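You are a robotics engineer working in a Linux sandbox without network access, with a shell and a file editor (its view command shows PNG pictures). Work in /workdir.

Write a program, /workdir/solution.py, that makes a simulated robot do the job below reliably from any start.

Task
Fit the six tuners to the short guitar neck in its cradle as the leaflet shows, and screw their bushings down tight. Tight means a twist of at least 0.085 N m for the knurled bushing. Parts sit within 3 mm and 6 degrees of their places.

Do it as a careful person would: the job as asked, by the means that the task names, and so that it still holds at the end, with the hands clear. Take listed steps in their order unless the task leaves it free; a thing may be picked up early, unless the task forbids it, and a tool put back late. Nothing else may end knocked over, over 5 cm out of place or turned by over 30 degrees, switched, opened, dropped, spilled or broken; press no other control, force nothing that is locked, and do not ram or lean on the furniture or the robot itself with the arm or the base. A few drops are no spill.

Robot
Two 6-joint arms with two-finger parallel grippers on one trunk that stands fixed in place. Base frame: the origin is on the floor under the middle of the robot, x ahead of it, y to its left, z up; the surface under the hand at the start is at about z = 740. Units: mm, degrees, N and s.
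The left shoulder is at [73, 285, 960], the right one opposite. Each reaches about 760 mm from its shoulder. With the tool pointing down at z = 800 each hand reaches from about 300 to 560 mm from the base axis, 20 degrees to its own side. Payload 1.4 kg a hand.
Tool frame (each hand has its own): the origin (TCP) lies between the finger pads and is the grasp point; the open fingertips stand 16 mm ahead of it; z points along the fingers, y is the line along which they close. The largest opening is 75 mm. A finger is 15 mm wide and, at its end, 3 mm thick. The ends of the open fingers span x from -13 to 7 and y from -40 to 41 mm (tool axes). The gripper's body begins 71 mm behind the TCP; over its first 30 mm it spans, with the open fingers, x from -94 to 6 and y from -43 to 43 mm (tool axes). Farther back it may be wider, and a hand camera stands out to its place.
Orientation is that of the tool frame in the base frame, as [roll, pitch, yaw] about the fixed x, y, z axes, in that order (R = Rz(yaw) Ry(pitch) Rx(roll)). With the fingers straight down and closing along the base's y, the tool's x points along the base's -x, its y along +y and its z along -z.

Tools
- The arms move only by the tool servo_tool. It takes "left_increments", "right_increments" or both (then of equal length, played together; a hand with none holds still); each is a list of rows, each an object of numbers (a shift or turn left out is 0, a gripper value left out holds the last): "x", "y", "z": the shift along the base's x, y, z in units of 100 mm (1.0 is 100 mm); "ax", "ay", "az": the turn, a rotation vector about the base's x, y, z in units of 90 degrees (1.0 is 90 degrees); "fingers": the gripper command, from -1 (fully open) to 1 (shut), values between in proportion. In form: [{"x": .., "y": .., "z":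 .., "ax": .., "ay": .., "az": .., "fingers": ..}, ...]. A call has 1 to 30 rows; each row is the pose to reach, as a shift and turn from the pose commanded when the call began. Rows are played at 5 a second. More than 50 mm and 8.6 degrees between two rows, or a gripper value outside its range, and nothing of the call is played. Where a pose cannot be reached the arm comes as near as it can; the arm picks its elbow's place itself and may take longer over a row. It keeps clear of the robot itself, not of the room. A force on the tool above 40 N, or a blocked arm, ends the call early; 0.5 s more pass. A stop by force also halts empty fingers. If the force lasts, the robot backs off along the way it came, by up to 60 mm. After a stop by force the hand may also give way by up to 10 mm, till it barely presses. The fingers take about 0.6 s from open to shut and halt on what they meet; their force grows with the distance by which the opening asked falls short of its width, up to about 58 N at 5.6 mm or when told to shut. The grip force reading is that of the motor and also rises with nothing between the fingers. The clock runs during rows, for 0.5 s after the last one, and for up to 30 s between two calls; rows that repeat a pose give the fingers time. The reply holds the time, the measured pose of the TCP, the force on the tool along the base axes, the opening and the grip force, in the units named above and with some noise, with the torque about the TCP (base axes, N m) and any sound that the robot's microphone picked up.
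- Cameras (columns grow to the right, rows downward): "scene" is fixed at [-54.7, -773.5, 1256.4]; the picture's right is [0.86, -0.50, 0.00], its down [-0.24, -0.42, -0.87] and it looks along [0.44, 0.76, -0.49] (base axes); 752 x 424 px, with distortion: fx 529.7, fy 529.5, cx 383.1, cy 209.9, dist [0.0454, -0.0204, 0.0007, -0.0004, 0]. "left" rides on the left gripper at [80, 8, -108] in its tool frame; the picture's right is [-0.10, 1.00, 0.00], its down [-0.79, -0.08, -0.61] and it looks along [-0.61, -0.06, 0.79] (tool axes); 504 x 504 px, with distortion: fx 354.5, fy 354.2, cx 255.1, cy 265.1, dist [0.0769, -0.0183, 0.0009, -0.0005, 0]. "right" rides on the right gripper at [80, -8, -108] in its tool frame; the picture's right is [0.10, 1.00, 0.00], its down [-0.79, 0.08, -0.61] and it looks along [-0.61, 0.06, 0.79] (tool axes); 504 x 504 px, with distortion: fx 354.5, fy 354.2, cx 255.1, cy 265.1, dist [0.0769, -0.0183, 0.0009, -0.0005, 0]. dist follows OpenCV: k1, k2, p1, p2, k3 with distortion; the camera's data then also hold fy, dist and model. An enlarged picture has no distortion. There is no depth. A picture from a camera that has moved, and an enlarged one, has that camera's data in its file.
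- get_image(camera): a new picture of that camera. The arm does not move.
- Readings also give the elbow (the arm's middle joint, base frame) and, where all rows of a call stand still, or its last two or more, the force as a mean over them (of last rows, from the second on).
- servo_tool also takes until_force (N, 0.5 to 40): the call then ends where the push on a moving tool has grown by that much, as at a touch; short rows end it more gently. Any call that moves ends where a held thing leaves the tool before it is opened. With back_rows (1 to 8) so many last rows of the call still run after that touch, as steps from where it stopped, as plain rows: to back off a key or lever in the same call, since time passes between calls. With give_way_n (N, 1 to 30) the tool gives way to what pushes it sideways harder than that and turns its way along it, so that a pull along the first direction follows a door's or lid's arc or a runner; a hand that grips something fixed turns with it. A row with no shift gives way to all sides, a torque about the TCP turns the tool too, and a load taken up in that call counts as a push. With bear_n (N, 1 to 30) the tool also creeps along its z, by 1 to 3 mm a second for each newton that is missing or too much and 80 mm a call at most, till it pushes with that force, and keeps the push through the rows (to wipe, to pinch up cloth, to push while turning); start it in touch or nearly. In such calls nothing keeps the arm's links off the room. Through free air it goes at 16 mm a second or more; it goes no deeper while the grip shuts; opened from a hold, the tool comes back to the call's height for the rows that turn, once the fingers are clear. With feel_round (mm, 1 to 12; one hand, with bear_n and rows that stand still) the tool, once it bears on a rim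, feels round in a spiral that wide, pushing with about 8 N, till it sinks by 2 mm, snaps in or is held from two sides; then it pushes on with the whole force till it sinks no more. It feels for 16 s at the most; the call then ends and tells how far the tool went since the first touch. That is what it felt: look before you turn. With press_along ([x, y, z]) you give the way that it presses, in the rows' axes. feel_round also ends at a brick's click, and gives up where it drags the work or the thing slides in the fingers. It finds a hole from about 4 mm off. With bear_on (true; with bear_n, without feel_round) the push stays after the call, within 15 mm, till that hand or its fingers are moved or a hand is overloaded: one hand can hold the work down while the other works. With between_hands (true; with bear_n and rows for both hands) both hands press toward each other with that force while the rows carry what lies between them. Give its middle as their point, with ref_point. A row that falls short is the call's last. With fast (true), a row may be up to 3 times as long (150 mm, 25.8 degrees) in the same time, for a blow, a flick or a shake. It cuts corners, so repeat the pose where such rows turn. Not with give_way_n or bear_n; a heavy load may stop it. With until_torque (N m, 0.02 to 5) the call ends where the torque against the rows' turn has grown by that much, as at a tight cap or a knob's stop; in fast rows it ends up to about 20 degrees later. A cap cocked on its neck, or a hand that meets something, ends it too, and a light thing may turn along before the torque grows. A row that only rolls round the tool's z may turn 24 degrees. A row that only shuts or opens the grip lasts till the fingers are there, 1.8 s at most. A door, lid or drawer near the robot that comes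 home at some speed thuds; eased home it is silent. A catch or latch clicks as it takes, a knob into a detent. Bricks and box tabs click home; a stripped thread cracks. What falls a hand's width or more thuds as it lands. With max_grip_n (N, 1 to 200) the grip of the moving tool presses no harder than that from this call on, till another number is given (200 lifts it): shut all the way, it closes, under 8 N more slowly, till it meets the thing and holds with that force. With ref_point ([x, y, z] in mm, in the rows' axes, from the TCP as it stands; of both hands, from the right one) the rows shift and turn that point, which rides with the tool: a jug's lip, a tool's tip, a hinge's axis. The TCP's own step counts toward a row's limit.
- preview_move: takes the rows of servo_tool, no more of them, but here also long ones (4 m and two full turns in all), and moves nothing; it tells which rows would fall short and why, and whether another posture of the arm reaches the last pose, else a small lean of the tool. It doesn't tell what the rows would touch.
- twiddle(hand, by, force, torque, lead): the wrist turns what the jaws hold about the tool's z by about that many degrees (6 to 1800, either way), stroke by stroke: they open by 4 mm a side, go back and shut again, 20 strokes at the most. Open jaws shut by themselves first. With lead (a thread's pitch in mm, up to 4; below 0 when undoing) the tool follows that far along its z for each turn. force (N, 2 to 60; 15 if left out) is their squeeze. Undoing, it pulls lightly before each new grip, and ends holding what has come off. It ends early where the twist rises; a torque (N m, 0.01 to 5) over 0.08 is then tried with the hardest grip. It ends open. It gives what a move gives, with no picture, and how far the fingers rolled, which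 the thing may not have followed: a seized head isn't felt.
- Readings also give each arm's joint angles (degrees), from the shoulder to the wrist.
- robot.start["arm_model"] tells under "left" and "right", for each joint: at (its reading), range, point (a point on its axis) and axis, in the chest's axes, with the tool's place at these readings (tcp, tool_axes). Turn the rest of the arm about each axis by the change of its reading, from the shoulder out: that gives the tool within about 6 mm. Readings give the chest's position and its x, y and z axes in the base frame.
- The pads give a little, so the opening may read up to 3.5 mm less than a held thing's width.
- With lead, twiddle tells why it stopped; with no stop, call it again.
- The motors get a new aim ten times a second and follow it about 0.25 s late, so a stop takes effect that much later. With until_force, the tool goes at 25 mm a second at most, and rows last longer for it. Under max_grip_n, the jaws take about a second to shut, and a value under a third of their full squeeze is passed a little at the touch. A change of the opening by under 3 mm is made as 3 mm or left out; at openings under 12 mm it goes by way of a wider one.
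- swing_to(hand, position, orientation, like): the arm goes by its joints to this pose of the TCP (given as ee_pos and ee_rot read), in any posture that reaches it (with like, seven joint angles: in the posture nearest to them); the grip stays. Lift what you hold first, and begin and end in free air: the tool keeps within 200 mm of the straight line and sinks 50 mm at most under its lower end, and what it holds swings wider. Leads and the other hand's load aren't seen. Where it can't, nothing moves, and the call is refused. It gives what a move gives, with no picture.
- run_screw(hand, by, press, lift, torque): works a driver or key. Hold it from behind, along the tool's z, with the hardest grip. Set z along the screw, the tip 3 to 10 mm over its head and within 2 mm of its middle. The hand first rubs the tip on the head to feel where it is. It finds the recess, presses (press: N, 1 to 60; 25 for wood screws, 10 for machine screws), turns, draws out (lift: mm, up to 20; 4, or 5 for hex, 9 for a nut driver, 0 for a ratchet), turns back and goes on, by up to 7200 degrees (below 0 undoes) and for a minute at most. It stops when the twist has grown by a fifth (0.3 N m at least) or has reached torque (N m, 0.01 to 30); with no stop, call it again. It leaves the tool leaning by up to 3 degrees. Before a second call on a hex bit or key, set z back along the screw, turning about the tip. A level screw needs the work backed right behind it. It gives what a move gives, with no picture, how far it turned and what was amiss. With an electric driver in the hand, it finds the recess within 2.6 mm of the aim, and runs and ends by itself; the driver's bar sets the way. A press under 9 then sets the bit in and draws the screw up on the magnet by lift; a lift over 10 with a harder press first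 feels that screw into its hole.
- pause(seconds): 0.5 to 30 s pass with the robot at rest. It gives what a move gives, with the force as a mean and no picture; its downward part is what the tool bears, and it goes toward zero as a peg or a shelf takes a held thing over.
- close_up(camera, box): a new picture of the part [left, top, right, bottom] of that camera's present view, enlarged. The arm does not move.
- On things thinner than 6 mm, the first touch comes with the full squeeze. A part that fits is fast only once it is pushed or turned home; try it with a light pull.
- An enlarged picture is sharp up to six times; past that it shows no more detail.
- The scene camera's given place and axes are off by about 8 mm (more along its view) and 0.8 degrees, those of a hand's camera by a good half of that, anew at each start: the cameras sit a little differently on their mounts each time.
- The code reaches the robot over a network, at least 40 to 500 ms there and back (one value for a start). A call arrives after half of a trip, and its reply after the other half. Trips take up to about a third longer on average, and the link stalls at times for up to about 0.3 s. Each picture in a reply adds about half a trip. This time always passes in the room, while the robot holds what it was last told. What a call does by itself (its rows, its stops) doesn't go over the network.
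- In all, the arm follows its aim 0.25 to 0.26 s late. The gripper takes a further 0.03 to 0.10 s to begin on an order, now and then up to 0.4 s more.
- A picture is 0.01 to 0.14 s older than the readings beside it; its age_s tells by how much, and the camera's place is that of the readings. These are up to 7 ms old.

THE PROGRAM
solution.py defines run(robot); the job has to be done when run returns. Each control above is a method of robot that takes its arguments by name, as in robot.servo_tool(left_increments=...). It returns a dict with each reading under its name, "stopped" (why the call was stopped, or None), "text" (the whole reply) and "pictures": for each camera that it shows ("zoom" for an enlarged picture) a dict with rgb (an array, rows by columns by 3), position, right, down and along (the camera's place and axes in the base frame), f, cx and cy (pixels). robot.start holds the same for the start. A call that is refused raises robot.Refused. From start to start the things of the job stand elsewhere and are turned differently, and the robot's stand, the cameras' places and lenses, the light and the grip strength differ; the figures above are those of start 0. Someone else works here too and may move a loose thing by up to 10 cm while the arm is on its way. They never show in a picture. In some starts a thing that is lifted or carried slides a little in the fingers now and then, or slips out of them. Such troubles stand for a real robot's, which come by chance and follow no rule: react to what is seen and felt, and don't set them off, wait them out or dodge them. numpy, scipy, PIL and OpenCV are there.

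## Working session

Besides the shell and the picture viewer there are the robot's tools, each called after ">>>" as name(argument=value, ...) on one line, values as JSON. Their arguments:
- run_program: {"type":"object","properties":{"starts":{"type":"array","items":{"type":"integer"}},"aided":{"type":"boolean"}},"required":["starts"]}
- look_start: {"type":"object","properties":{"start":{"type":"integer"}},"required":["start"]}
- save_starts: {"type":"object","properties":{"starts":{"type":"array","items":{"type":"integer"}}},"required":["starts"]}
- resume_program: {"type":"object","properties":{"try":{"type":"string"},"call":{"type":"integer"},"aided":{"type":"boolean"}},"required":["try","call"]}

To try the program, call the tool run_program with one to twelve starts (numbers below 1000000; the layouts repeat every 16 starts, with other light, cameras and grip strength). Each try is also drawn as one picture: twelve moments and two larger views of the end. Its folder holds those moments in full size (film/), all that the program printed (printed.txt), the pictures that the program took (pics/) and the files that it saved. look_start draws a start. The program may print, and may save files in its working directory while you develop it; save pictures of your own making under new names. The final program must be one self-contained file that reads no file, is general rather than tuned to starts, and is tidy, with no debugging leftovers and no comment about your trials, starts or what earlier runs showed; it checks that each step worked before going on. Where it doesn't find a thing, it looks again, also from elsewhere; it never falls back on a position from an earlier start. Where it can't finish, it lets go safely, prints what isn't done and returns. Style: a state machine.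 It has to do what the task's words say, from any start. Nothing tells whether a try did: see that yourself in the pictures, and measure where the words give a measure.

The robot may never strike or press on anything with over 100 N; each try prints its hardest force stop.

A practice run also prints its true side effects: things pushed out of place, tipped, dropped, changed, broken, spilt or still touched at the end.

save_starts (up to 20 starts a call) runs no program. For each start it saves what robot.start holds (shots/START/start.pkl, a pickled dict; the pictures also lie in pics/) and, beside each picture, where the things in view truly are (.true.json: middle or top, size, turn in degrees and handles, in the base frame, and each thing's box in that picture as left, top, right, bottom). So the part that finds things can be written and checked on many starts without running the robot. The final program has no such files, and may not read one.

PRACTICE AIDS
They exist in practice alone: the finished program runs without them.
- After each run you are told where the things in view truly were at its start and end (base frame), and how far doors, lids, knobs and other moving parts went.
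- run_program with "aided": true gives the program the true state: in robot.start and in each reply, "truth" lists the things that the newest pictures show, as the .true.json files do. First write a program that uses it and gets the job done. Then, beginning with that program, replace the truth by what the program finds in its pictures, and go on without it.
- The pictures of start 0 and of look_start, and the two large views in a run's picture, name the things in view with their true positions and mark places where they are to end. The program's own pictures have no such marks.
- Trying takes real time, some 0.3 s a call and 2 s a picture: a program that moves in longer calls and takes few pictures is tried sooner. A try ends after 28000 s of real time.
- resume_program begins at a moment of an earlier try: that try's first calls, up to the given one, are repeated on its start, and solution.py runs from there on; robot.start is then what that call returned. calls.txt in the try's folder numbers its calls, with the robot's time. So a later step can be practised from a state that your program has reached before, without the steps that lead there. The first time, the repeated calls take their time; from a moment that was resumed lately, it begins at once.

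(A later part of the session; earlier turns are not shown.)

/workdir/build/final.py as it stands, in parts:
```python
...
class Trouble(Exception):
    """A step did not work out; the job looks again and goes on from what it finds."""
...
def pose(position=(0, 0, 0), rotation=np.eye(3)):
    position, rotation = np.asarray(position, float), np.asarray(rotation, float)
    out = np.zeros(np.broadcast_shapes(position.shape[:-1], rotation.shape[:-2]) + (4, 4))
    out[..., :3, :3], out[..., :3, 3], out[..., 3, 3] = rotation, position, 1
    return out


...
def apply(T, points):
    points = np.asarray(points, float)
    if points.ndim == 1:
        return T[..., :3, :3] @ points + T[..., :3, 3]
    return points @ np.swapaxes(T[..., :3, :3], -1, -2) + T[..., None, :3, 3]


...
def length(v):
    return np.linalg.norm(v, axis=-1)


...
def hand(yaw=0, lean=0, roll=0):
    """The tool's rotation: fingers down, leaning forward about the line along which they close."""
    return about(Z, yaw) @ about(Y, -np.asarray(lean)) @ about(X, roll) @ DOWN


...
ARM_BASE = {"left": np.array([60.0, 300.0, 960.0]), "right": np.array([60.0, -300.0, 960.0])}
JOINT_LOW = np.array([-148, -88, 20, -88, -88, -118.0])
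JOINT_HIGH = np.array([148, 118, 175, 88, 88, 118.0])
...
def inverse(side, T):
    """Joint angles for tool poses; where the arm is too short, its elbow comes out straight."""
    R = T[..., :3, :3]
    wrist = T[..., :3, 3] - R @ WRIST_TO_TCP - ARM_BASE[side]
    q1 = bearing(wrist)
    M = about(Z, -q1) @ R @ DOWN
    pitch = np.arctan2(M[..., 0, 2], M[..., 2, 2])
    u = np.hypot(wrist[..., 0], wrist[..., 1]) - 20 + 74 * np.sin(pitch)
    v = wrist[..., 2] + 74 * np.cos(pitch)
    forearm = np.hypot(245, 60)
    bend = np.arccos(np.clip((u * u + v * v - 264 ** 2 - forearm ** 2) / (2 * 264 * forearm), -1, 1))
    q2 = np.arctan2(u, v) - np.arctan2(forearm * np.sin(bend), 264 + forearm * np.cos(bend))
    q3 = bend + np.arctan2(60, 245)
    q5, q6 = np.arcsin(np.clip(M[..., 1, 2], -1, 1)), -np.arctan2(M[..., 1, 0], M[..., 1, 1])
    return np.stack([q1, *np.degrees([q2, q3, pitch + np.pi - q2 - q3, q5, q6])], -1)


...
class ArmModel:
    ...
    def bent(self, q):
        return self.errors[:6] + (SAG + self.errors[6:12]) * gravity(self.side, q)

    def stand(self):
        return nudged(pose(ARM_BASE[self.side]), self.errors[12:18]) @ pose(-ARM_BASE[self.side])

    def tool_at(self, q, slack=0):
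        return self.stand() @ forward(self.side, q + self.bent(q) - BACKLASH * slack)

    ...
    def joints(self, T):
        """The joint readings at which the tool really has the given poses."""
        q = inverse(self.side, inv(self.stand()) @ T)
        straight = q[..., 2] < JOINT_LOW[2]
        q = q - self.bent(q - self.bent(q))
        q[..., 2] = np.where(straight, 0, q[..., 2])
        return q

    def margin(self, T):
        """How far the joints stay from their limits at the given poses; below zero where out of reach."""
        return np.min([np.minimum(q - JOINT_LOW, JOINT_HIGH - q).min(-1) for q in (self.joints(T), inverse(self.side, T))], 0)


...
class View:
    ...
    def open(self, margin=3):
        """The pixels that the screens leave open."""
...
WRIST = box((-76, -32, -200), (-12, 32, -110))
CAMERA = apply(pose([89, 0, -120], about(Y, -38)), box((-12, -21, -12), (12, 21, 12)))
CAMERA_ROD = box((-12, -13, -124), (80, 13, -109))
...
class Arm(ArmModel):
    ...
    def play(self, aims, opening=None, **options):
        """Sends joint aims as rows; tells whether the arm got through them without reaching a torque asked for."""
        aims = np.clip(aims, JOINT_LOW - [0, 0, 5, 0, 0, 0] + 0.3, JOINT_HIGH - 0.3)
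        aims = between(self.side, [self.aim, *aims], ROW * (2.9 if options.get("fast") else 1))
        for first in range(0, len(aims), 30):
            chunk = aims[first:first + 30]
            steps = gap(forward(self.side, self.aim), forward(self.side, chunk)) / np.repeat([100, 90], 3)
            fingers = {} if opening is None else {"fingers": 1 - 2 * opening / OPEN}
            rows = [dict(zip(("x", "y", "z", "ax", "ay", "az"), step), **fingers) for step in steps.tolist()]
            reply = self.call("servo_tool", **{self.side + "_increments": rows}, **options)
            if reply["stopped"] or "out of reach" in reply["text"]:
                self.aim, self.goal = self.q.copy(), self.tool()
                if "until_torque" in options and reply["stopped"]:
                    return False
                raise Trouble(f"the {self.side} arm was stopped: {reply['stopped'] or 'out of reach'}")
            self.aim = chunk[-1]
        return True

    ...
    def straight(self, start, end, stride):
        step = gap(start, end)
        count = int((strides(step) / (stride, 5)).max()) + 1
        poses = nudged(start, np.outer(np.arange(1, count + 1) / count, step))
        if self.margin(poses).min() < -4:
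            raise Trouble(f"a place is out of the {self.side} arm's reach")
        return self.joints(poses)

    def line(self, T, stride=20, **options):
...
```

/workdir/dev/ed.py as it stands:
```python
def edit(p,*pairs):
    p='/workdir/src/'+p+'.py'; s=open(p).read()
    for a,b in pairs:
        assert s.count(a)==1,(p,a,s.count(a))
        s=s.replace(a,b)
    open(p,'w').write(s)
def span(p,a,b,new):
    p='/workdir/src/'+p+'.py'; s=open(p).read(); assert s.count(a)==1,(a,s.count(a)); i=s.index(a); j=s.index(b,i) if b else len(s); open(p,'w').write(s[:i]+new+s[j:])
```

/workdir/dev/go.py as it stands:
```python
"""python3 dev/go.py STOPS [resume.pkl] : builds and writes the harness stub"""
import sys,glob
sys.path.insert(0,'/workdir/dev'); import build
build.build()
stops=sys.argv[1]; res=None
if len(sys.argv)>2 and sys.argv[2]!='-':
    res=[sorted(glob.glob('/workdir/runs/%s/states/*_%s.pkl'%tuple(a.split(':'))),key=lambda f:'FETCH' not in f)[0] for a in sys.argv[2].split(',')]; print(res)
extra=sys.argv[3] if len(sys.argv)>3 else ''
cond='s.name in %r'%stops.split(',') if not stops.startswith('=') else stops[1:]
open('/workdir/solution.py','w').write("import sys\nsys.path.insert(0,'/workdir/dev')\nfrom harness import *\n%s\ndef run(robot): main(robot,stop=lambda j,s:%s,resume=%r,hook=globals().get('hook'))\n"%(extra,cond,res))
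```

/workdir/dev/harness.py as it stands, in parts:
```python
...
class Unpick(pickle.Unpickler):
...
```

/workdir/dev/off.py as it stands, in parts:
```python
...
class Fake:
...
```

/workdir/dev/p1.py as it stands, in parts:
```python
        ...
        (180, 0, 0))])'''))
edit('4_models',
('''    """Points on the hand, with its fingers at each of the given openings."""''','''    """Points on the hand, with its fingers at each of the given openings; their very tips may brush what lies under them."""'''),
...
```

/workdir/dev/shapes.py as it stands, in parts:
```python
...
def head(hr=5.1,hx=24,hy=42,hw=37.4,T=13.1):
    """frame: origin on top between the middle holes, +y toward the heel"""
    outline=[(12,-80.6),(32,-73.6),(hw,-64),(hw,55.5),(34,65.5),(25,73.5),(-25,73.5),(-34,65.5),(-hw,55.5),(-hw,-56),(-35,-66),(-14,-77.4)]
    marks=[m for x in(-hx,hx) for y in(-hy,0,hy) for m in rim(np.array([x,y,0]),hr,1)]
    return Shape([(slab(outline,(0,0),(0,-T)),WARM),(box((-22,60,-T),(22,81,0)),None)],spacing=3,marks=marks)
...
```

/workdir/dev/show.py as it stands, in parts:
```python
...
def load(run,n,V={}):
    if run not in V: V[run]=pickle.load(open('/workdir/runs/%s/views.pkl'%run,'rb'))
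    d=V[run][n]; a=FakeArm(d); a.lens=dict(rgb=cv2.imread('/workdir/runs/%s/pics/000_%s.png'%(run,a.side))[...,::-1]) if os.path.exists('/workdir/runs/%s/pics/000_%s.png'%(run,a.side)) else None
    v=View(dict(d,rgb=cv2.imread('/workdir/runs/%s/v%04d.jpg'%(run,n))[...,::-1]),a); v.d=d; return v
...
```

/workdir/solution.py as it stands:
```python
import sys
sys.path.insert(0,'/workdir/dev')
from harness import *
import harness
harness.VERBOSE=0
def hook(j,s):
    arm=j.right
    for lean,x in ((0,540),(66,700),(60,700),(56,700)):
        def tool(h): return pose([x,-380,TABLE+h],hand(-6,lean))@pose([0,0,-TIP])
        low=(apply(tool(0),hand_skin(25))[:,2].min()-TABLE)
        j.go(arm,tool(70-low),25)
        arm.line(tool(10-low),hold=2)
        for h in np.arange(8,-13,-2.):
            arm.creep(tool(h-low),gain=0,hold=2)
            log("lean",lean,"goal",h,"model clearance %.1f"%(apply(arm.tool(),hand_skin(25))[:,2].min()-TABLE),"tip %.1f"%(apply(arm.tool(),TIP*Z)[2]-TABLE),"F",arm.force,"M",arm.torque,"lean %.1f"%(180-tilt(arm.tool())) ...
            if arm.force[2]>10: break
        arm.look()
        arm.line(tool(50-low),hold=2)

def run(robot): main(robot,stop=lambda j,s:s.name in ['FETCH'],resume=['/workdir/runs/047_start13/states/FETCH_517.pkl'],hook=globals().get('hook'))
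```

>>> resume_program(try="047_start13", call=517, aided=false)

```text
start 13: the program crashed; ended at 909 s after 3 calls; force stops 0; side effects: none; picture: runs/049_start13/film.png
truly, at the start (base frame, mm): short guitar neck middle [566.0, 180.0, 753.0], turned -97.0 degrees; sealed tuner middle [367.0, -169.0, 769.0], turned 37.0 degrees; sealed tuner middle [708.0, -308.0, 760.0], turned 125.0 degrees; sealed tuner middle [437.0, -260.0, 769.0], turned 180.0 degrees; sealed tuner middle [498.0, -284.0, 769.0], turned 72.0 degrees; sealed tuner middle [328.0, -80.0, 760.0], turned 35.0 degrees; sealed tuner middle [631.0, -204.0, 760.0], turned -63.0 degrees; knurled bushing middle [759.0, -302.0, 746.0], turned -97.0 degrees; knurled bushing middle [293.0, -283.0, 746.0], turned -34.0 degrees; knurled bushing middle [492.0, -236.0, 755.0], turned -32.0 degrees; knurled bushing middle [456.0, -154.0, 746.0], turned -42.0 degrees; knurled bushing middle [517.0, -144.0, 746.0], turned -85.0 degrees; knurled bushing middle [606.0, -253.0, 746.0], turned -61.0 degrees; neck cradle middle [417.0, 170.0, 765.0], turned -90.0 degrees; red plug middle [519.0, -600.0, 746.0], turned 90.0 degrees; red patch lead middle [539.0, -517.0, 743.0]
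truly, at the end (base frame, mm): short guitar neck middle [416.0, 163.0, 790.0], turned -90.0 degrees; sealed tuner middle [378.0, -55.0, 785.0], turned 90.0 degrees; sealed tuner middle [456.0, -54.0, 785.0], turned -90.0 degrees; sealed tuner middle [378.0, -96.0, 785.0], turned 90.0 degrees; sealed tuner middle [378.0, -13.0, 785.0], turned 91.0 degrees; sealed tuner middle [456.0, -96.0, 785.0], turned -90.0 degrees; sealed tuner middle [456.0, -13.0, 785.0], turned -91.0 degrees; knurled bushing middle [393.0, -55.0, 798.0], turned -77.0 degrees; knurled bushing middle [393.0, -96.0, 798.0], turned -75.0 degrees; knurled bushing middle [441.0, -54.0, 798.0], turned -27.0 degrees; knurled bushing middle [441.0, -12.0, 798.0], turned -72.0 degrees; knurled bushing middle [441.0, -96.0, 798.0], turned -1.0 degrees; red patch lead middle [539.0, -517.0, 743.0]; tuner board middle [457.0, -235.0, 749.0], turned -90.0 degrees; blue patch lead middle [621.0, -516.0, 743.0]; yellow patch lead middle [703.0, -516.0, 743.0]
Traceback (most recent call last):
  File "solution.py", line 20, in run
    def run(robot): main(robot,stop=lambda j,s:s.name in ['FETCH'],resume=['/workdir/runs/047_start13/states/FETCH_517.pkl'],hook=globals().get('hook'))
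                    ~~~~^^^^^^^^^^^^^^^^^^^^^^^^^^^^^^^^^^^^^^^^^^^^^^^^^^^^^^^^^^^^^^^^^^^^^^^^^^^^^^^^^^^^^^^^^^^^^^^^^^^^^^^^^^^^^^^^^^^^^^^^^^^^^^^^
  File "/workdir/dev/harness.py", line 78, in main
    if hook: state=hook(job,state) or state
                   ~~~~^^^^^^^^^^^
  File "solution.py", line 12, in hook
    arm.line(tool(10-low),hold=2)
    ~~~~~~~~^^^^^^^^^^^^^^^^^^^^^
  File "/workdir/dev/harness.py", line 16, in g
    r=f(*a,**k)
  File "/workdir/build/final.py", line 810, in line
    self.follow(self.straight(self.tool_at(self.q), T, stride), **options)
                ~~~~~~~~~~~~~^^^^^^^^^^^^^^^^^^^^^^^^^^^^^^^^^
  File "/workdir/build/final.py", line 806, in straight
    raise Trouble(f"a place is out of the {self.side} arm's reach")
final.Trouble: a place is out of the right arm's reach
```

```bash
cd /workdir; cat runs/049_start13/log.txt | cut -c1-200
```

```text
resume /workdir/runs/047_start13/states/FETCH_517.pkl 2.3236973278556707
```

```bash
cd /workdir; sed -i 's/(0,540),(66,700)/(0,490),(66,690)/' solution.py; cat solution.py | head -8 >/dev/null
```

```text
(no output)
```

>>> resume_program(try="047_start13", call=517, aided=false)

```text
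start 13: the program ran to its end; ended at 969 s after 54 calls; force stops 0; side effects: none; picture: runs/050_start13/film.png
truly, at the start (base frame, mm): short guitar neck middle [566.0, 180.0, 753.0], turned -97.0 degrees; sealed tuner middle [367.0, -169.0, 769.0], turned 37.0 degrees; sealed tuner middle [708.0, -308.0, 760.0], turned 125.0 degrees; sealed tuner middle [437.0, -260.0, 769.0], turned 180.0 degrees; sealed tuner middle [498.0, -284.0, 769.0], turned 72.0 degrees; sealed tuner middle [328.0, -80.0, 760.0], turned 35.0 degrees; sealed tuner middle [631.0, -204.0, 760.0], turned -63.0 degrees; knurled bushing middle [759.0, -302.0, 746.0], turned -97.0 degrees; knurled bushing middle [293.0, -283.0, 746.0], turned -34.0 degrees; knurled bushing middle [492.0, -236.0, 755.0], turned -32.0 degrees; knurled bushing middle [456.0, -154.0, 746.0], turned -42.0 degrees; knurled bushing middle [517.0, -144.0, 746.0], turned -85.0 degrees; knurled bushing middle [606.0, -253.0, 746.0], turned -61.0 degrees; neck cradle middle [417.0, 170.0, 765.0], turned -90.0 degrees; red plug middle [519.0, -600.0, 746.0], turned 90.0 degrees; red patch lead middle [539.0, -517.0, 743.0]
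truly, at the end (base frame, mm): short guitar neck middle [416.0, 163.0, 790.0], turned -90.0 degrees; sealed tuner middle [378.0, -55.0, 785.0], turned 90.0 degrees; sealed tuner middle [456.0, -54.0, 785.0], turned -90.0 degrees; sealed tuner middle [378.0, -96.0, 785.0], turned 90.0 degrees; sealed tuner middle [378.0, -13.0, 785.0], turned 91.0 degrees; sealed tuner middle [456.0, -96.0, 785.0], turned -90.0 degrees; sealed tuner middle [456.0, -13.0, 785.0], turned -91.0 degrees; knurled bushing middle [759.0, -302.0, 746.0], turned -97.0 degrees; knurled bushing middle [393.0, -55.0, 798.0], turned -77.0 degrees; knurled bushing middle [393.0, -96.0, 798.0], turned -75.0 degrees; knurled bushing middle [441.0, -54.0, 798.0], turned -27.0 degrees; knurled bushing middle [441.0, -12.0, 798.0], turned -72.0 degrees; knurled bushing middle [441.0, -96.0, 798.0], turned -1.0 degrees; yellow patch lead middle [703.0, -516.0, 743.0]; blue patch lead middle [621.0, -516.0, 743.0]; tuner board middle [457.0, -235.0, 749.0], turned -90.0 degrees
[571 t=969 real=48 pics=4]
```

```bash
cd /workdir; cat runs/050_start13/log.txt | cut -c1-200
```

```text
resume /workdir/runs/047_start13/states/FETCH_517.pkl 2.3236973278556707
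lean 0 goal 8.0 model clearance 5.1 tip 4.2 F [-2.52  0.12  1.63] M [0.07 0.02 0.05] lean 0.8
lean 0 goal 6.0 model clearance 1.9 tip 1.1 F [-5.04  0.74  0.88] M [0.03 0.04 0.03] lean 0.8
lean 0 goal 4.0 model clearance -0.1 tip -1.0 F [-7.05  1.05  2.1 ] M [ 0.05 -0.07  0.01] lean 1.0
lean 0 goal 2.0 model clearance -0.5 tip -1.3 F [-6.89  1.29  4.38] M [ 0.08 -0.1   0.03] lean 1.0
lean 0 goal 0.0 model clearance -0.8 tip -1.6 F [-6.71  1.16  6.12] M [ 0.11 -0.06  0.02] lean 1.1
lean 0 goal -2.0 model clearance -1.0 tip -1.9 F [-5.53  0.64  8.64] M [ 0.09 -0.16  0.01] lean 1.1
lean 0 goal -4.0 model clearance -1.3 tip -2.2 F [ 0.33 -0.48 11.45] M [ 0.12 -0.15  0.  ] lean 1.1
lean 66 goal 8.0 model clearance 5.8 tip 44.9 F [-3.15  0.96  2.01] M [ 0.05  0.09 -0.04] lean 65.3
lean 66 goal 6.0 model clearance 2.6 tip 41.4 F [-3.87  0.65  2.82] M [ 0.    0.08 -0.01] lean 65.2
lean 66 goal 4.0 model clearance -0.3 tip 38.2 F [-5.16  0.88  2.77] M [ 0.02  0.07 -0.01] lean 65.0
lean 66 goal 2.0 model clearance -1.9 tip 36.8 F [-3.54  0.41  2.66] M [ 0.05  0.08 -0.01] lean 65.1
lean 66 goal 0.0 model clearance -3.5 tip 35.2 F [-2.56  0.84  2.79] M [ 0.03  0.1  -0.01] lean 65.1
lean 66 goal -2.0 model clearance -4.3 tip 34.9 F [-0.45  0.44  2.25] M [ 0.    0.04 -0.04] lean 65.3
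lean 66 goal -4.0 model clearance -7.6 tip 31.1 F [-6.57  0.88  6.36] M [ 0.11  0.77 -0.06] lean 65.1
lean 66 goal -6.0 model clearance -7.6 tip 31.0 F [-8.13  0.95  8.37] M [ 0.07  1.09 -0.05] lean 65.1
lean 66 goal -8.0 model clearance -8.1 tip 30.3 F [-10.17   1.25  13.51] M [0.18 1.94 0.02] lean 65.0
lean 60 goal 8.0 model clearance 5.3 tip 27.2 F [-5.91  0.69  2.89] M [0.04 0.07 0.03] lean 59.4
lean 60 goal 6.0 model clearance 3.6 tip 25.8 F [-3.95  0.6   2.39] M [0.04 0.08 0.03] lean 59.5
lean 60 goal 4.0 model clearance 2.1 tip 24.6 F [-1.36  0.02  2.38] M [0.06 0.09 0.  ] lean 59.6
lean 60 goal 2.0 model clearance -1.3 tip 20.9 F [-4.36  0.29  2.49] M [ 0.03  0.04 -0.02] lean 59.5
lean 60 goal 0.0 model clearance -2.7 tip 19.1 F [-6.24  0.97  3.03] M [0.02 0.02 0.03] lean 59.4
lean 60 goal -2.0 model clearance -4.9 tip 16.8 F [-6.13  1.    2.54] M [0.04 0.07 0.01] lean 59.4
lean 60 goal -4.0 model clearance -6.8 tip 14.6 F [-6.65  0.93  3.14] M [0.1  0.16 0.03] lean 59.3
lean 60 goal -6.0 model clearance -7.4 tip 14.0 F [-7.62  0.56  6.83] M [0.1  0.83 0.07] lean 59.3
lean 60 goal -8.0 model clearance -7.7 tip 13.2 F [-9.73  0.79 10.82] M [0.2  1.39 0.03] lean 59.1
lean 56 goal 8.0 model clearance 6.6 tip 16.5 F [-5.05  0.68  2.43] M [0.06 0.08 0.  ] lean 55.5
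lean 56 goal 6.0 model clearance 5.3 tip 16.1 F [-0.04 -0.04  1.96] M [0.05 0.04 0.03] lean 55.7
lean 56 goal 4.0 model clearance 3.7 tip 14.0 F [-2.39  0.57  2.05] M [ 0.01  0.04 -0.01] lean 55.6
lean 56 goal 2.0 model clearance 0.6 tip 10.5 F [-6.    0.77  2.4 ] M [0.   0.03 0.01] lean 55.4
lean 56 goal 0.0 model clearance -1.7 tip 8.0 F [-6.11  0.52  2.29] M [0.01 0.04 0.  ] lean 55.4
lean 56 goal -2.0 model clearance -4.0 tip 5.5 F [-6.68  0.73  2.5 ] M [0.02 0.08 0.01] lean 55.3
lean 56 goal -4.0 model clearance -6.1 tip 3.7 F [-5.94  0.78  2.75] M [ 0.04  0.07 -0.03] lean 55.4
lean 56 goal -6.0 model clearance -7.1 tip 2.7 F [-8.47  0.9   5.11] M [0.07 0.43 0.  ] lean 55.4
lean 56 goal -8.0 model clearance -7.4 tip 2.2 F [-7.15  0.25  7.82] M [0.13 1.09 0.05] lean 55.3
lean 56 goal -10.0 model clearance -7.8 tip 1.1 F [-9.94  1.12 12.08] M [ 0.18  1.36 -0.01] lean 55.1
== FETCH [571 t=969 real=48 pics=4]
END [571 t=969 real=48 pics=4]
```

```bash
cd /workdir/dev
cat > z3.py <<'E'
from off import *
for st in (1,2,3,4,5,6,8,9,10,11,13,14):
    f=sorted(glob.glob('/workdir/runs/047_start%d/states/FETCH_*.pkl'%st))[0]
    harness.SPY=Fake(); j,n=Unpick(open(f,'rb')).load(); arm=j.right
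    xs=np.arange(720,790,.5); T=pose(np.c_[xs,0*xs-302,0*xs+740])@pose(HEAD,hand(0,55))@pose([0,0,2-TIP])
    qv=inverse('right',inv(arm.stand())@T); qt=inverse('right',T); qr=qv-arm.bent(qv-arm.bent(qv))
    lim=lambda q,l=16:xs[q[:,2]>l].max()
    print(st,'virtual',lim(qv),'true',lim(qt),'read',lim(qr),'stand',arm.errors[12:18].round(1),'offsets',arm.errors[:6].round(1))
E
python3 z3.py; python3 - <<'E'
import glob,json
for n in range(16):
    f=glob.glob('/workdir/shots/%d/pics/*scene*.true.json'%n)
    T=json.load(open(f[0])); T=T if isinstance(T,list) else T.get('things',T)
    far=sorted([(round(((t['centre'][0]-60)**2+(abs(t['centre'][1])-300)**2)**.5),t['name'].split()[-1][:4],[round(c) for c in t['centre']]) for t in T if 'centre' in t and ('sealed' in t['name'] or 'knurled' in t['name'])])[::-1]
    print(n,len(far),far[:3])
E
```

```text
1 virtual 774.5 true 776.5 read 774.5 stand [-2.   0.4 -1.9 -0.1 -0.4 -0. ] offsets [-0.1 -0.4  0.3 -1.   0.1  0.3]
2 virtual 763.5 true 776.5 read 763.5 stand [-13.1  -5.   -1.3   0.1  -0.8   0. ] offsets [ 0.5  0.8 -0.5 -2.6  0.4  4. ]
3 virtual 774.5 true 776.5 read 774.5 stand [-2.4 -0.9 -4.2  0.  -0.4  0. ] offsets [ 0.1  0.1 -0.4 -0.2  0.9  2.8]
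4 virtual 756.5 true 776.5 read 756.5 stand [-20.    1.8  -1.6   0.3  -0.7   0. ] offsets [ 0.  -0.8  1.  -5.8  0.6 -0.7]
5 virtual 789.5 true 776.5 read 789.5 stand [24.9 -3.3 -6.4  0.2 -1.4 -0. ] offsets [-0.2  0.9  0.4  5.5 -1.1  0.7]
6 virtual 772.0 true 776.5 read 772.0 stand [-4.5  1.6  0.6 -0.2 -0.5  0. ] offsets [ 0.2  0.3  0.6 -1.8  0.4 -1.6]
8 virtual 779.5 true 776.5 read 779.5 stand [ 2.5  1.  -4.7  0.2 -0.4  0. ] offsets [ 0.6 -0.3  0.1  0.6  2.1  2.1]
9 virtual 784.5 true 776.5 read 784.5 stand [ 7.5  2.  -6.5  0.  -0.8 -0. ] offsets [-0.9 -0.3  0.2  1.3 -2.1 -3.3]
10 virtual 784.5 true 776.5 read 784.5 stand [ 7.8  0.7 -3.6 -0.  -1.1  0. ] offsets [ 0.3 -0.   1.   0.9  0.5 -0.2]
11 virtual 776.0 true 776.5 read 776.0 stand [-0.7 -0.2 -4.3  0.2 -1.2  0. ] offsets [ 0.3  0.3  0.4 -0.7  0.6  0.9]
13 virtual 762.0 true 776.5 read 762.0 stand [-14.5  -0.2  -1.7  -0.1  -0.8  -0. ] offsets [-0.   0.1  0.  -3.5  0.6  3.6]
14 virtual 775.5 true 776.5 read 775.5 stand [-1.4  0.5 -3.5 -0.  -0.9 -0. ] offsets [-0.6 -0.   0.6 -1.  -1.5 -2.1]
0 11 [(566, 'tune', [625, -275, 760]), (472, 'tune', [526, -226, 760]), (465, 'bush', [525, -289, 746])]
1 12 [(469, 'tune', [499, -135, 760]), (468, 'bush', [521, -220, 746]), (405, 'bush', [465, -302, 746])]
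2 12 [(596, 'bush', [620, -96, 746]), (582, 'tune', [628, -175, 760]), (527, 'tune', [499, 8, 760])]
3 12 [(529, 'bush', [588, -266, 746]), (502, 'bush', [524, -108, 746]), (468, 'tune', [518, -203, 760])]
4 12 [(550, 'bush', [603, -213, 746]), (502, 'bush', [532, -130, 746]), (412, 'tune', [442, -146, 769])]
5 12 [(683, 'bush', [708, -85, 746]), (575, 'tune', [602, -109, 762]), (571, 'bush', [614, -162, 746])]
6 12 [(624, 'bush', [623, 30, 746]), (612, 'bush', [607, -25, 746]), (557, 'tune', [579, -97, 769])]
7 12 [(521, 'bush', [580, -339, 746]), (455, 'bush', [506, -212, 746]), (413, 'tune', [471, -258, 769])]
8 12 [(550, 'tune', [573, -101, 760]), (508, 'bush', [506, -56, 746]), (486, 'tune', [543, -242, 760])]
9 12 [(629, 'tune', [683, -214, 760]), (588, 'bush', [569, -5, 746]), (563, 'bush', [580, -85, 746])]
10 12 [(552, 'tune', [542, 31, 760]), (496, 'tune', [496, -64, 760]), (486, 'bush', [513, -125, 746])]
11 12 [(559, 'bush', [613, -221, 746]), (539, 'tune', [586, -416, 760]), (531, 'tune', [591, -323, 763])]
12 11 [(500, 'tune', [513, -88, 760]), (473, 'tune', [529, -237, 760]), (445, 'bush', [457, -99, 755])]
13 12 [(699, 'bush', [759, -302, 746]), (648, 'tune', [708, -308, 760]), (579, 'tune', [631, -204, 760])]
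14 12 [(660, 'tune', [716, -376, 760]), (548, 'bush', [608, -308, 746]), (497, 'tune', [557, -310, 769])]
15 12 [(634, 'tune', [691, -235, 760]), (527, 'bush', [569, -165, 746]), (449, 'tune', [507, -260, 769])]
```

```bash
cd /workdir/dev; cat > p4.py <<'E'
from ed import *
edit('2_arm',
('JOINT_LOW = np.array([-148, -88, 20, -88, -88, -118.0])','JOINT_LOW = np.array([-148, -88, 16.5, -88, -88, -118])'),
('''    """Joint angles for tool poses; where the arm is too short, its elbow comes out straight."""''','''    """Joint angles for tool poses; where the arm is too short, it stretches out toward them."""'''),
('(2 * 264 * forearm), -1, 1))','(2 * 264 * forearm), -1, 0.999))'),
('''        straight = q[..., 2] < JOINT_LOW[2]
        q = q - self.bent(q - self.bent(q))
        q[..., 2] = np.where(straight, 0, q[..., 2])
        return q
''','''        return q - self.bent(q - self.bent(q))
'''),
('''        return np.min([np.minimum(q - JOINT_LOW, JOINT_HIGH - q).min(-1) for q in (self.joints(T), inverse(self.side, T))], 0)''',
'''        q = np.array([self.joints(T), inverse(self.side, T), inverse(self.side, inv(self.stand()) @ T)])
        return np.minimum(q - JOINT_LOW, JOINT_HIGH - q).min((0, -1))'''))
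edit('4_models',('box((-12, -21, -12), (12, 21, 12))','box((-10, -21, -10), (10, 21, 10))'))
edit('5_motion',
('JOINT_LOW - [0, 0, 5, 0, 0, 0] + 0.3','JOINT_LOW - [0, 0, 2, 0, 0, 0] + 0.3'),
('''        if self.margin(poses).min() < -4:
            raise Trouble(f"a place is out of the {self.side} arm's reach")
        return self.joints(poses)
''','''        path = self.joints(poses)
        if self.margin(poses).min() < -4 or length(gap(self.tool_at(path), poses)[:, :3]).max() > 5:
            raise Trouble(f"a place is out of the {self.side} arm's reach")
        return path
'''))
E
python3 p4.py; grep -n "margin(" ../src/*.py | cut -c1-170; cd ..; python3 dev/go.py '=s.name in("FINISH","SCREW","LAY_NECK") or j.troubles>0' 047_start13:517 'import harness
harness.VERBOSE=2
def hook(j,s):
    j.troubles=0
    def before(a,o,**k):
        if o==0:
            p=harness.SPY.start["pictures"]["scene"]; c=apply(inv(camera_pose(p)),a.tool()[:3,3]); u=p["f"]*c[:2]/c[2]+[p["cx"],p["cy"]]; log("q",a.q,"uv",u)
            r=harness.SPY.close_up(camera="scene",box=[int(u[0]-45),int(u[1]-30),int(u[0]+45),int(u[1]+30)]); cv2.imwrite("side%d.png"%harness.SPY.n,r["pictures"]["zoom"]["rgb"][...,::-1])
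    wrap(Arm,"grip",None,before)'; cd dev;  python3 y2.py 047_start13:517:B | cut -c1-250
```

```text
../src/2_arm.py:116:    def margin(self, T):
../src/5_motion.py:83:        if self.margin(poses).min() < -4 or length(gap(self.tool_at(path), poses)[:, :3]).max() > 5:
../src/5_motion.py:175:        cost[(self.margin(tools) < 3) | relief.hides(point, eyes, 10)] = np.inf
../src/5_motion.py:246:    tools = tools[(arm.margin(tools) > 10) & (arm.joints(tools)[:, 2] > 48) & (slant > 15) & (slant < 55) & (eyes[:, 0] > 150)]
../src/8_planning.py:29:    margin = np.minimum(arm.margin(tools), arm.margin(raised(tools, HOVER)))
../src/8_planning.py:197:            usable = (arm.margin(tools) > 4) & (arm.joints(tools)[:, 2] > 42)
../src/9_job.py:493:        arm.line(([tool] + [T for T in tools if arm.margin(T) > -2])[-1], stride=8, hold=2)
['/workdir/runs/047_start13/states/FETCH_517.pkl']
047_start13 517 route 0.2s easiest 4.0s cost 12.1 stages 1200
 clearings [[487.8544354717363, -385.23610329089934], [377.85445610244244, -385.30347357318783], [577.4318231849854, 304.8188884383617], [577.4991934672739, 194.81890906906784], [307.59111267303695, 44.653573781686376]] stage values [ 7.1  9.1  9.1 1
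 part [ 757.3 -302.3  739.6] t0.9 b-0 z axis [0. 0. 1.] pick 12.1 in 0.1s right 13 q [-0. 87. 25. 16. -0. -4.] lean 55 roll 0 anchor [-0. -0. -2.] -> [ 487.5 -384.6  740.6] t8.0 b-75 [ 2. 47. 97. 27. 46. 67.]
```

>>> resume_program(try="047_start13", call=517, aided=true)

```text
start 13: the program ran to its end; ended at 915 s after 9 calls; force stops 0; side effects: none; picture: runs/051_start13/film.png
truly, at the start (base frame, mm): short guitar neck middle [566.0, 180.0, 753.0], turned -97.0 degrees; sealed tuner middle [367.0, -169.0, 769.0], turned 37.0 degrees; sealed tuner middle [708.0, -308.0, 760.0], turned 125.0 degrees; sealed tuner middle [437.0, -260.0, 769.0], turned 180.0 degrees; sealed tuner middle [498.0, -284.0, 769.0], turned 72.0 degrees; sealed tuner middle [328.0, -80.0, 760.0], turned 35.0 degrees; sealed tuner middle [631.0, -204.0, 760.0], turned -63.0 degrees; knurled bushing middle [759.0, -302.0, 746.0], turned -97.0 degrees; knurled bushing middle [293.0, -283.0, 746.0], turned -34.0 degrees; knurled bushing middle [492.0, -236.0, 755.0], turned -32.0 degrees; knurled bushing middle [456.0, -154.0, 746.0], turned -42.0 degrees; knurled bushing middle [517.0, -144.0, 746.0], turned -85.0 degrees; knurled bushing middle [606.0, -253.0, 746.0], turned -61.0 degrees; neck cradle middle [417.0, 170.0, 765.0], turned -90.0 degrees; red plug middle [519.0, -600.0, 746.0], turned 90.0 degrees; red patch lead middle [539.0, -517.0, 743.0]
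truly, at the end (base frame, mm): short guitar neck middle [416.0, 163.0, 790.0], turned -90.0 degrees; sealed tuner middle [378.0, -55.0, 785.0], turned 90.0 degrees; sealed tuner middle [456.0, -54.0, 785.0], turned -90.0 degrees; sealed tuner middle [378.0, -96.0, 785.0], turned 90.0 degrees; sealed tuner middle [378.0, -13.0, 785.0], turned 91.0 degrees; sealed tuner middle [456.0, -96.0, 785.0], turned -90.0 degrees; sealed tuner middle [456.0, -13.0, 785.0], turned -91.0 degrees; knurled bushing middle [759.0, -302.0, 746.0], turned -97.0 degrees; knurled bushing middle [393.0, -55.0, 798.0], turned -77.0 degrees; knurled bushing middle [393.0, -96.0, 798.0], turned -75.0 degrees; knurled bushing middle [441.0, -54.0, 798.0], turned -27.0 degrees; knurled bushing middle [441.0, -12.0, 798.0], turned -72.0 degrees; knurled bushing middle [441.0, -96.0, 798.0], turned -1.0 degrees; yellow patch lead middle [703.0, -516.0, 743.0]; blue patch lead middle [621.0, -516.0, 743.0]; tuner board middle [457.0, -235.0, 749.0], turned -90.0 degrees
Trouble in FETCH: 'scene'
[526 t=915 real=19 pics=4]
```

```bash
cd /workdir; cat runs/051_start13/log.txt | cut -c1-200; ls runs/051_start13
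```

```text
resume /workdir/runs/047_start13/states/FETCH_517.pkl 2.3236973278556707
== FETCH [517 t=893 real=0 pics=0]
  stock v0 right parts 12 dropped []
  sight True v1 B0.89 [ 757.5 -302.3  736.8] t0.5 b0 moved [-2.3  0.1  0.9] | bush[759, -302, 746] y-97 t0
  take cost 12.3 right w 13 [ 747.6 -302.3  752.4] t125.4 b-180 q [-0. 87. 27. 14. -1. -4.]
       line None by [ 20.8   0.6 -34.2] err [-0.3  1.   0.1  0.1 -0.1  0. ] F [-9.93 -0.02  2.17]
  track BUSHING True v2 B0.90 [ 759.  -302.7  736.9] t0.4 b0 moved [ 1.5 -0.3  0.1 -0.1 -0.   0. ]
       line None by [ 8.6 -1.1 -9.6] err [-0.2 -0.4  1.4  0.2 -0.1 -0.1] F [-10.1    0.01   2.34]
       creep None by [ 3.8  0.4 -6.2] err [-3.  -0.2 -7.3  0.1  1.3 -0. ] F [1.37 0.23 0.34]
  track BUSHING True v3 B0.83 [ 762.2 -304.3  736.9] t0.6 b0 moved [ 3.2 -1.7 -0.  -0.   0.2 -0. ]
       creep None by [ 2.8 -1.3  2.5] err [-1.4  0.8  1.2  0.1 -0.2 -0. ] F [-3.16  0.    1.94]
PRINT Trouble in FETCH: 'scene'
Traceback (most recent call last):
  File "/workdir/build/final.py", line 1694, in run
    state = getattr(self, state.value)()
  File "/workdir/dev/harness.py", line 16, in g
    r=f(*a,**k)
  File "/workdir/build/final.py", line 1830, in fetch
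    self.take(choice, 75)
    ~~~~~~~~~^^^^^^^^^^^^
  File "/workdir/dev/harness.py", line 16, in g
    r=f(*a,**k)
  File "/workdir/build/final.py", line 1852, in take
    arm.grip(0)
    ~~~~~~~~^^^
  File "/workdir/dev/harness.py", line 15, in g
    b=before(*a,**k) if before else None
      ~~~~~~^^^^^^^^
  File "solution.py", line 10, in before
    p=harness.SPY.start["pictures"]["scene"]; c=apply(inv(camera_pose(p)),a.tool()[:3,3]); u=p["f"]*c[:2]/c[2]+[p["cx"],p["cy"]]; log("q",a.q,"uv",u)
      ~~~~~~~~~~~~~~~~~~~~~~~~~~~~~^^^^^^^^^
KeyError: 'scene'

== RECOVER [526 t=915 real=19 pics=4]
END [526 t=915 real=19 pics=4]
calls.txt
film
film.png
log.txt
pics
printed.txt
solution.py
states
v0000.jpg
v0001.jpg
v0002.jpg
v0003.jpg
views.pkl
```

```bash
cd /workdir/dev; python3 show.py 051_start13 2,3 both; python3 - <<'E'
from show import *
for n in (1,2,3):
    v=load('051_start13',n); T=v.d['fits'][-1][1]
    f=fit(BUSHING,T,[v],(30,30,30,2,2,2),(1,.7,.5,.4,.4)); print(n,'q',v.q.round(1),'eye',v.eye,'free fit',f.pose[:3,3],f.support,'dist',length(v.eye-apply(f.pose,HEAD)),'in tool',apply(inv(v.tool)@f.pose,HEAD))
E
```

```text
2 [('BUSHING', np.float64(0.9), array([ 759. , -302.7,  736.9]), 0)]
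3 [('BUSHING', np.float64(0.83), array([ 762.2, -304.3,  736.9]), 1)]
1 q [-0.1 67.2 56.2  5.  -0.3 -3.8] eye [ 579.56 -311.71  802.73] free fit [ 756.73 -302.37  737.09] 0.8890507477690849 dist 186.4674052268091 in tool [21.31  1.3  65.41]
2 q [-0.1 78.4 41.4  8.5 -0.8 -3.8] eye [ 600.49 -311.38  768.11] free fit [ 759.56 -302.65  736.88] 0.8908646003297894 dist 160.92282417686636 in tool [ 4.42 -1.12 30.97]
3 q [-0.2 90.5 20.1 17.8 -0.8 -4. ] eye [ 613.23 -312.77  751.84] free fit [ 771.29 -303.96  736.16] 0.9111435227424668 dist 158.6669310501807 in tool [-8.43 -0.96 20.9 ]
```

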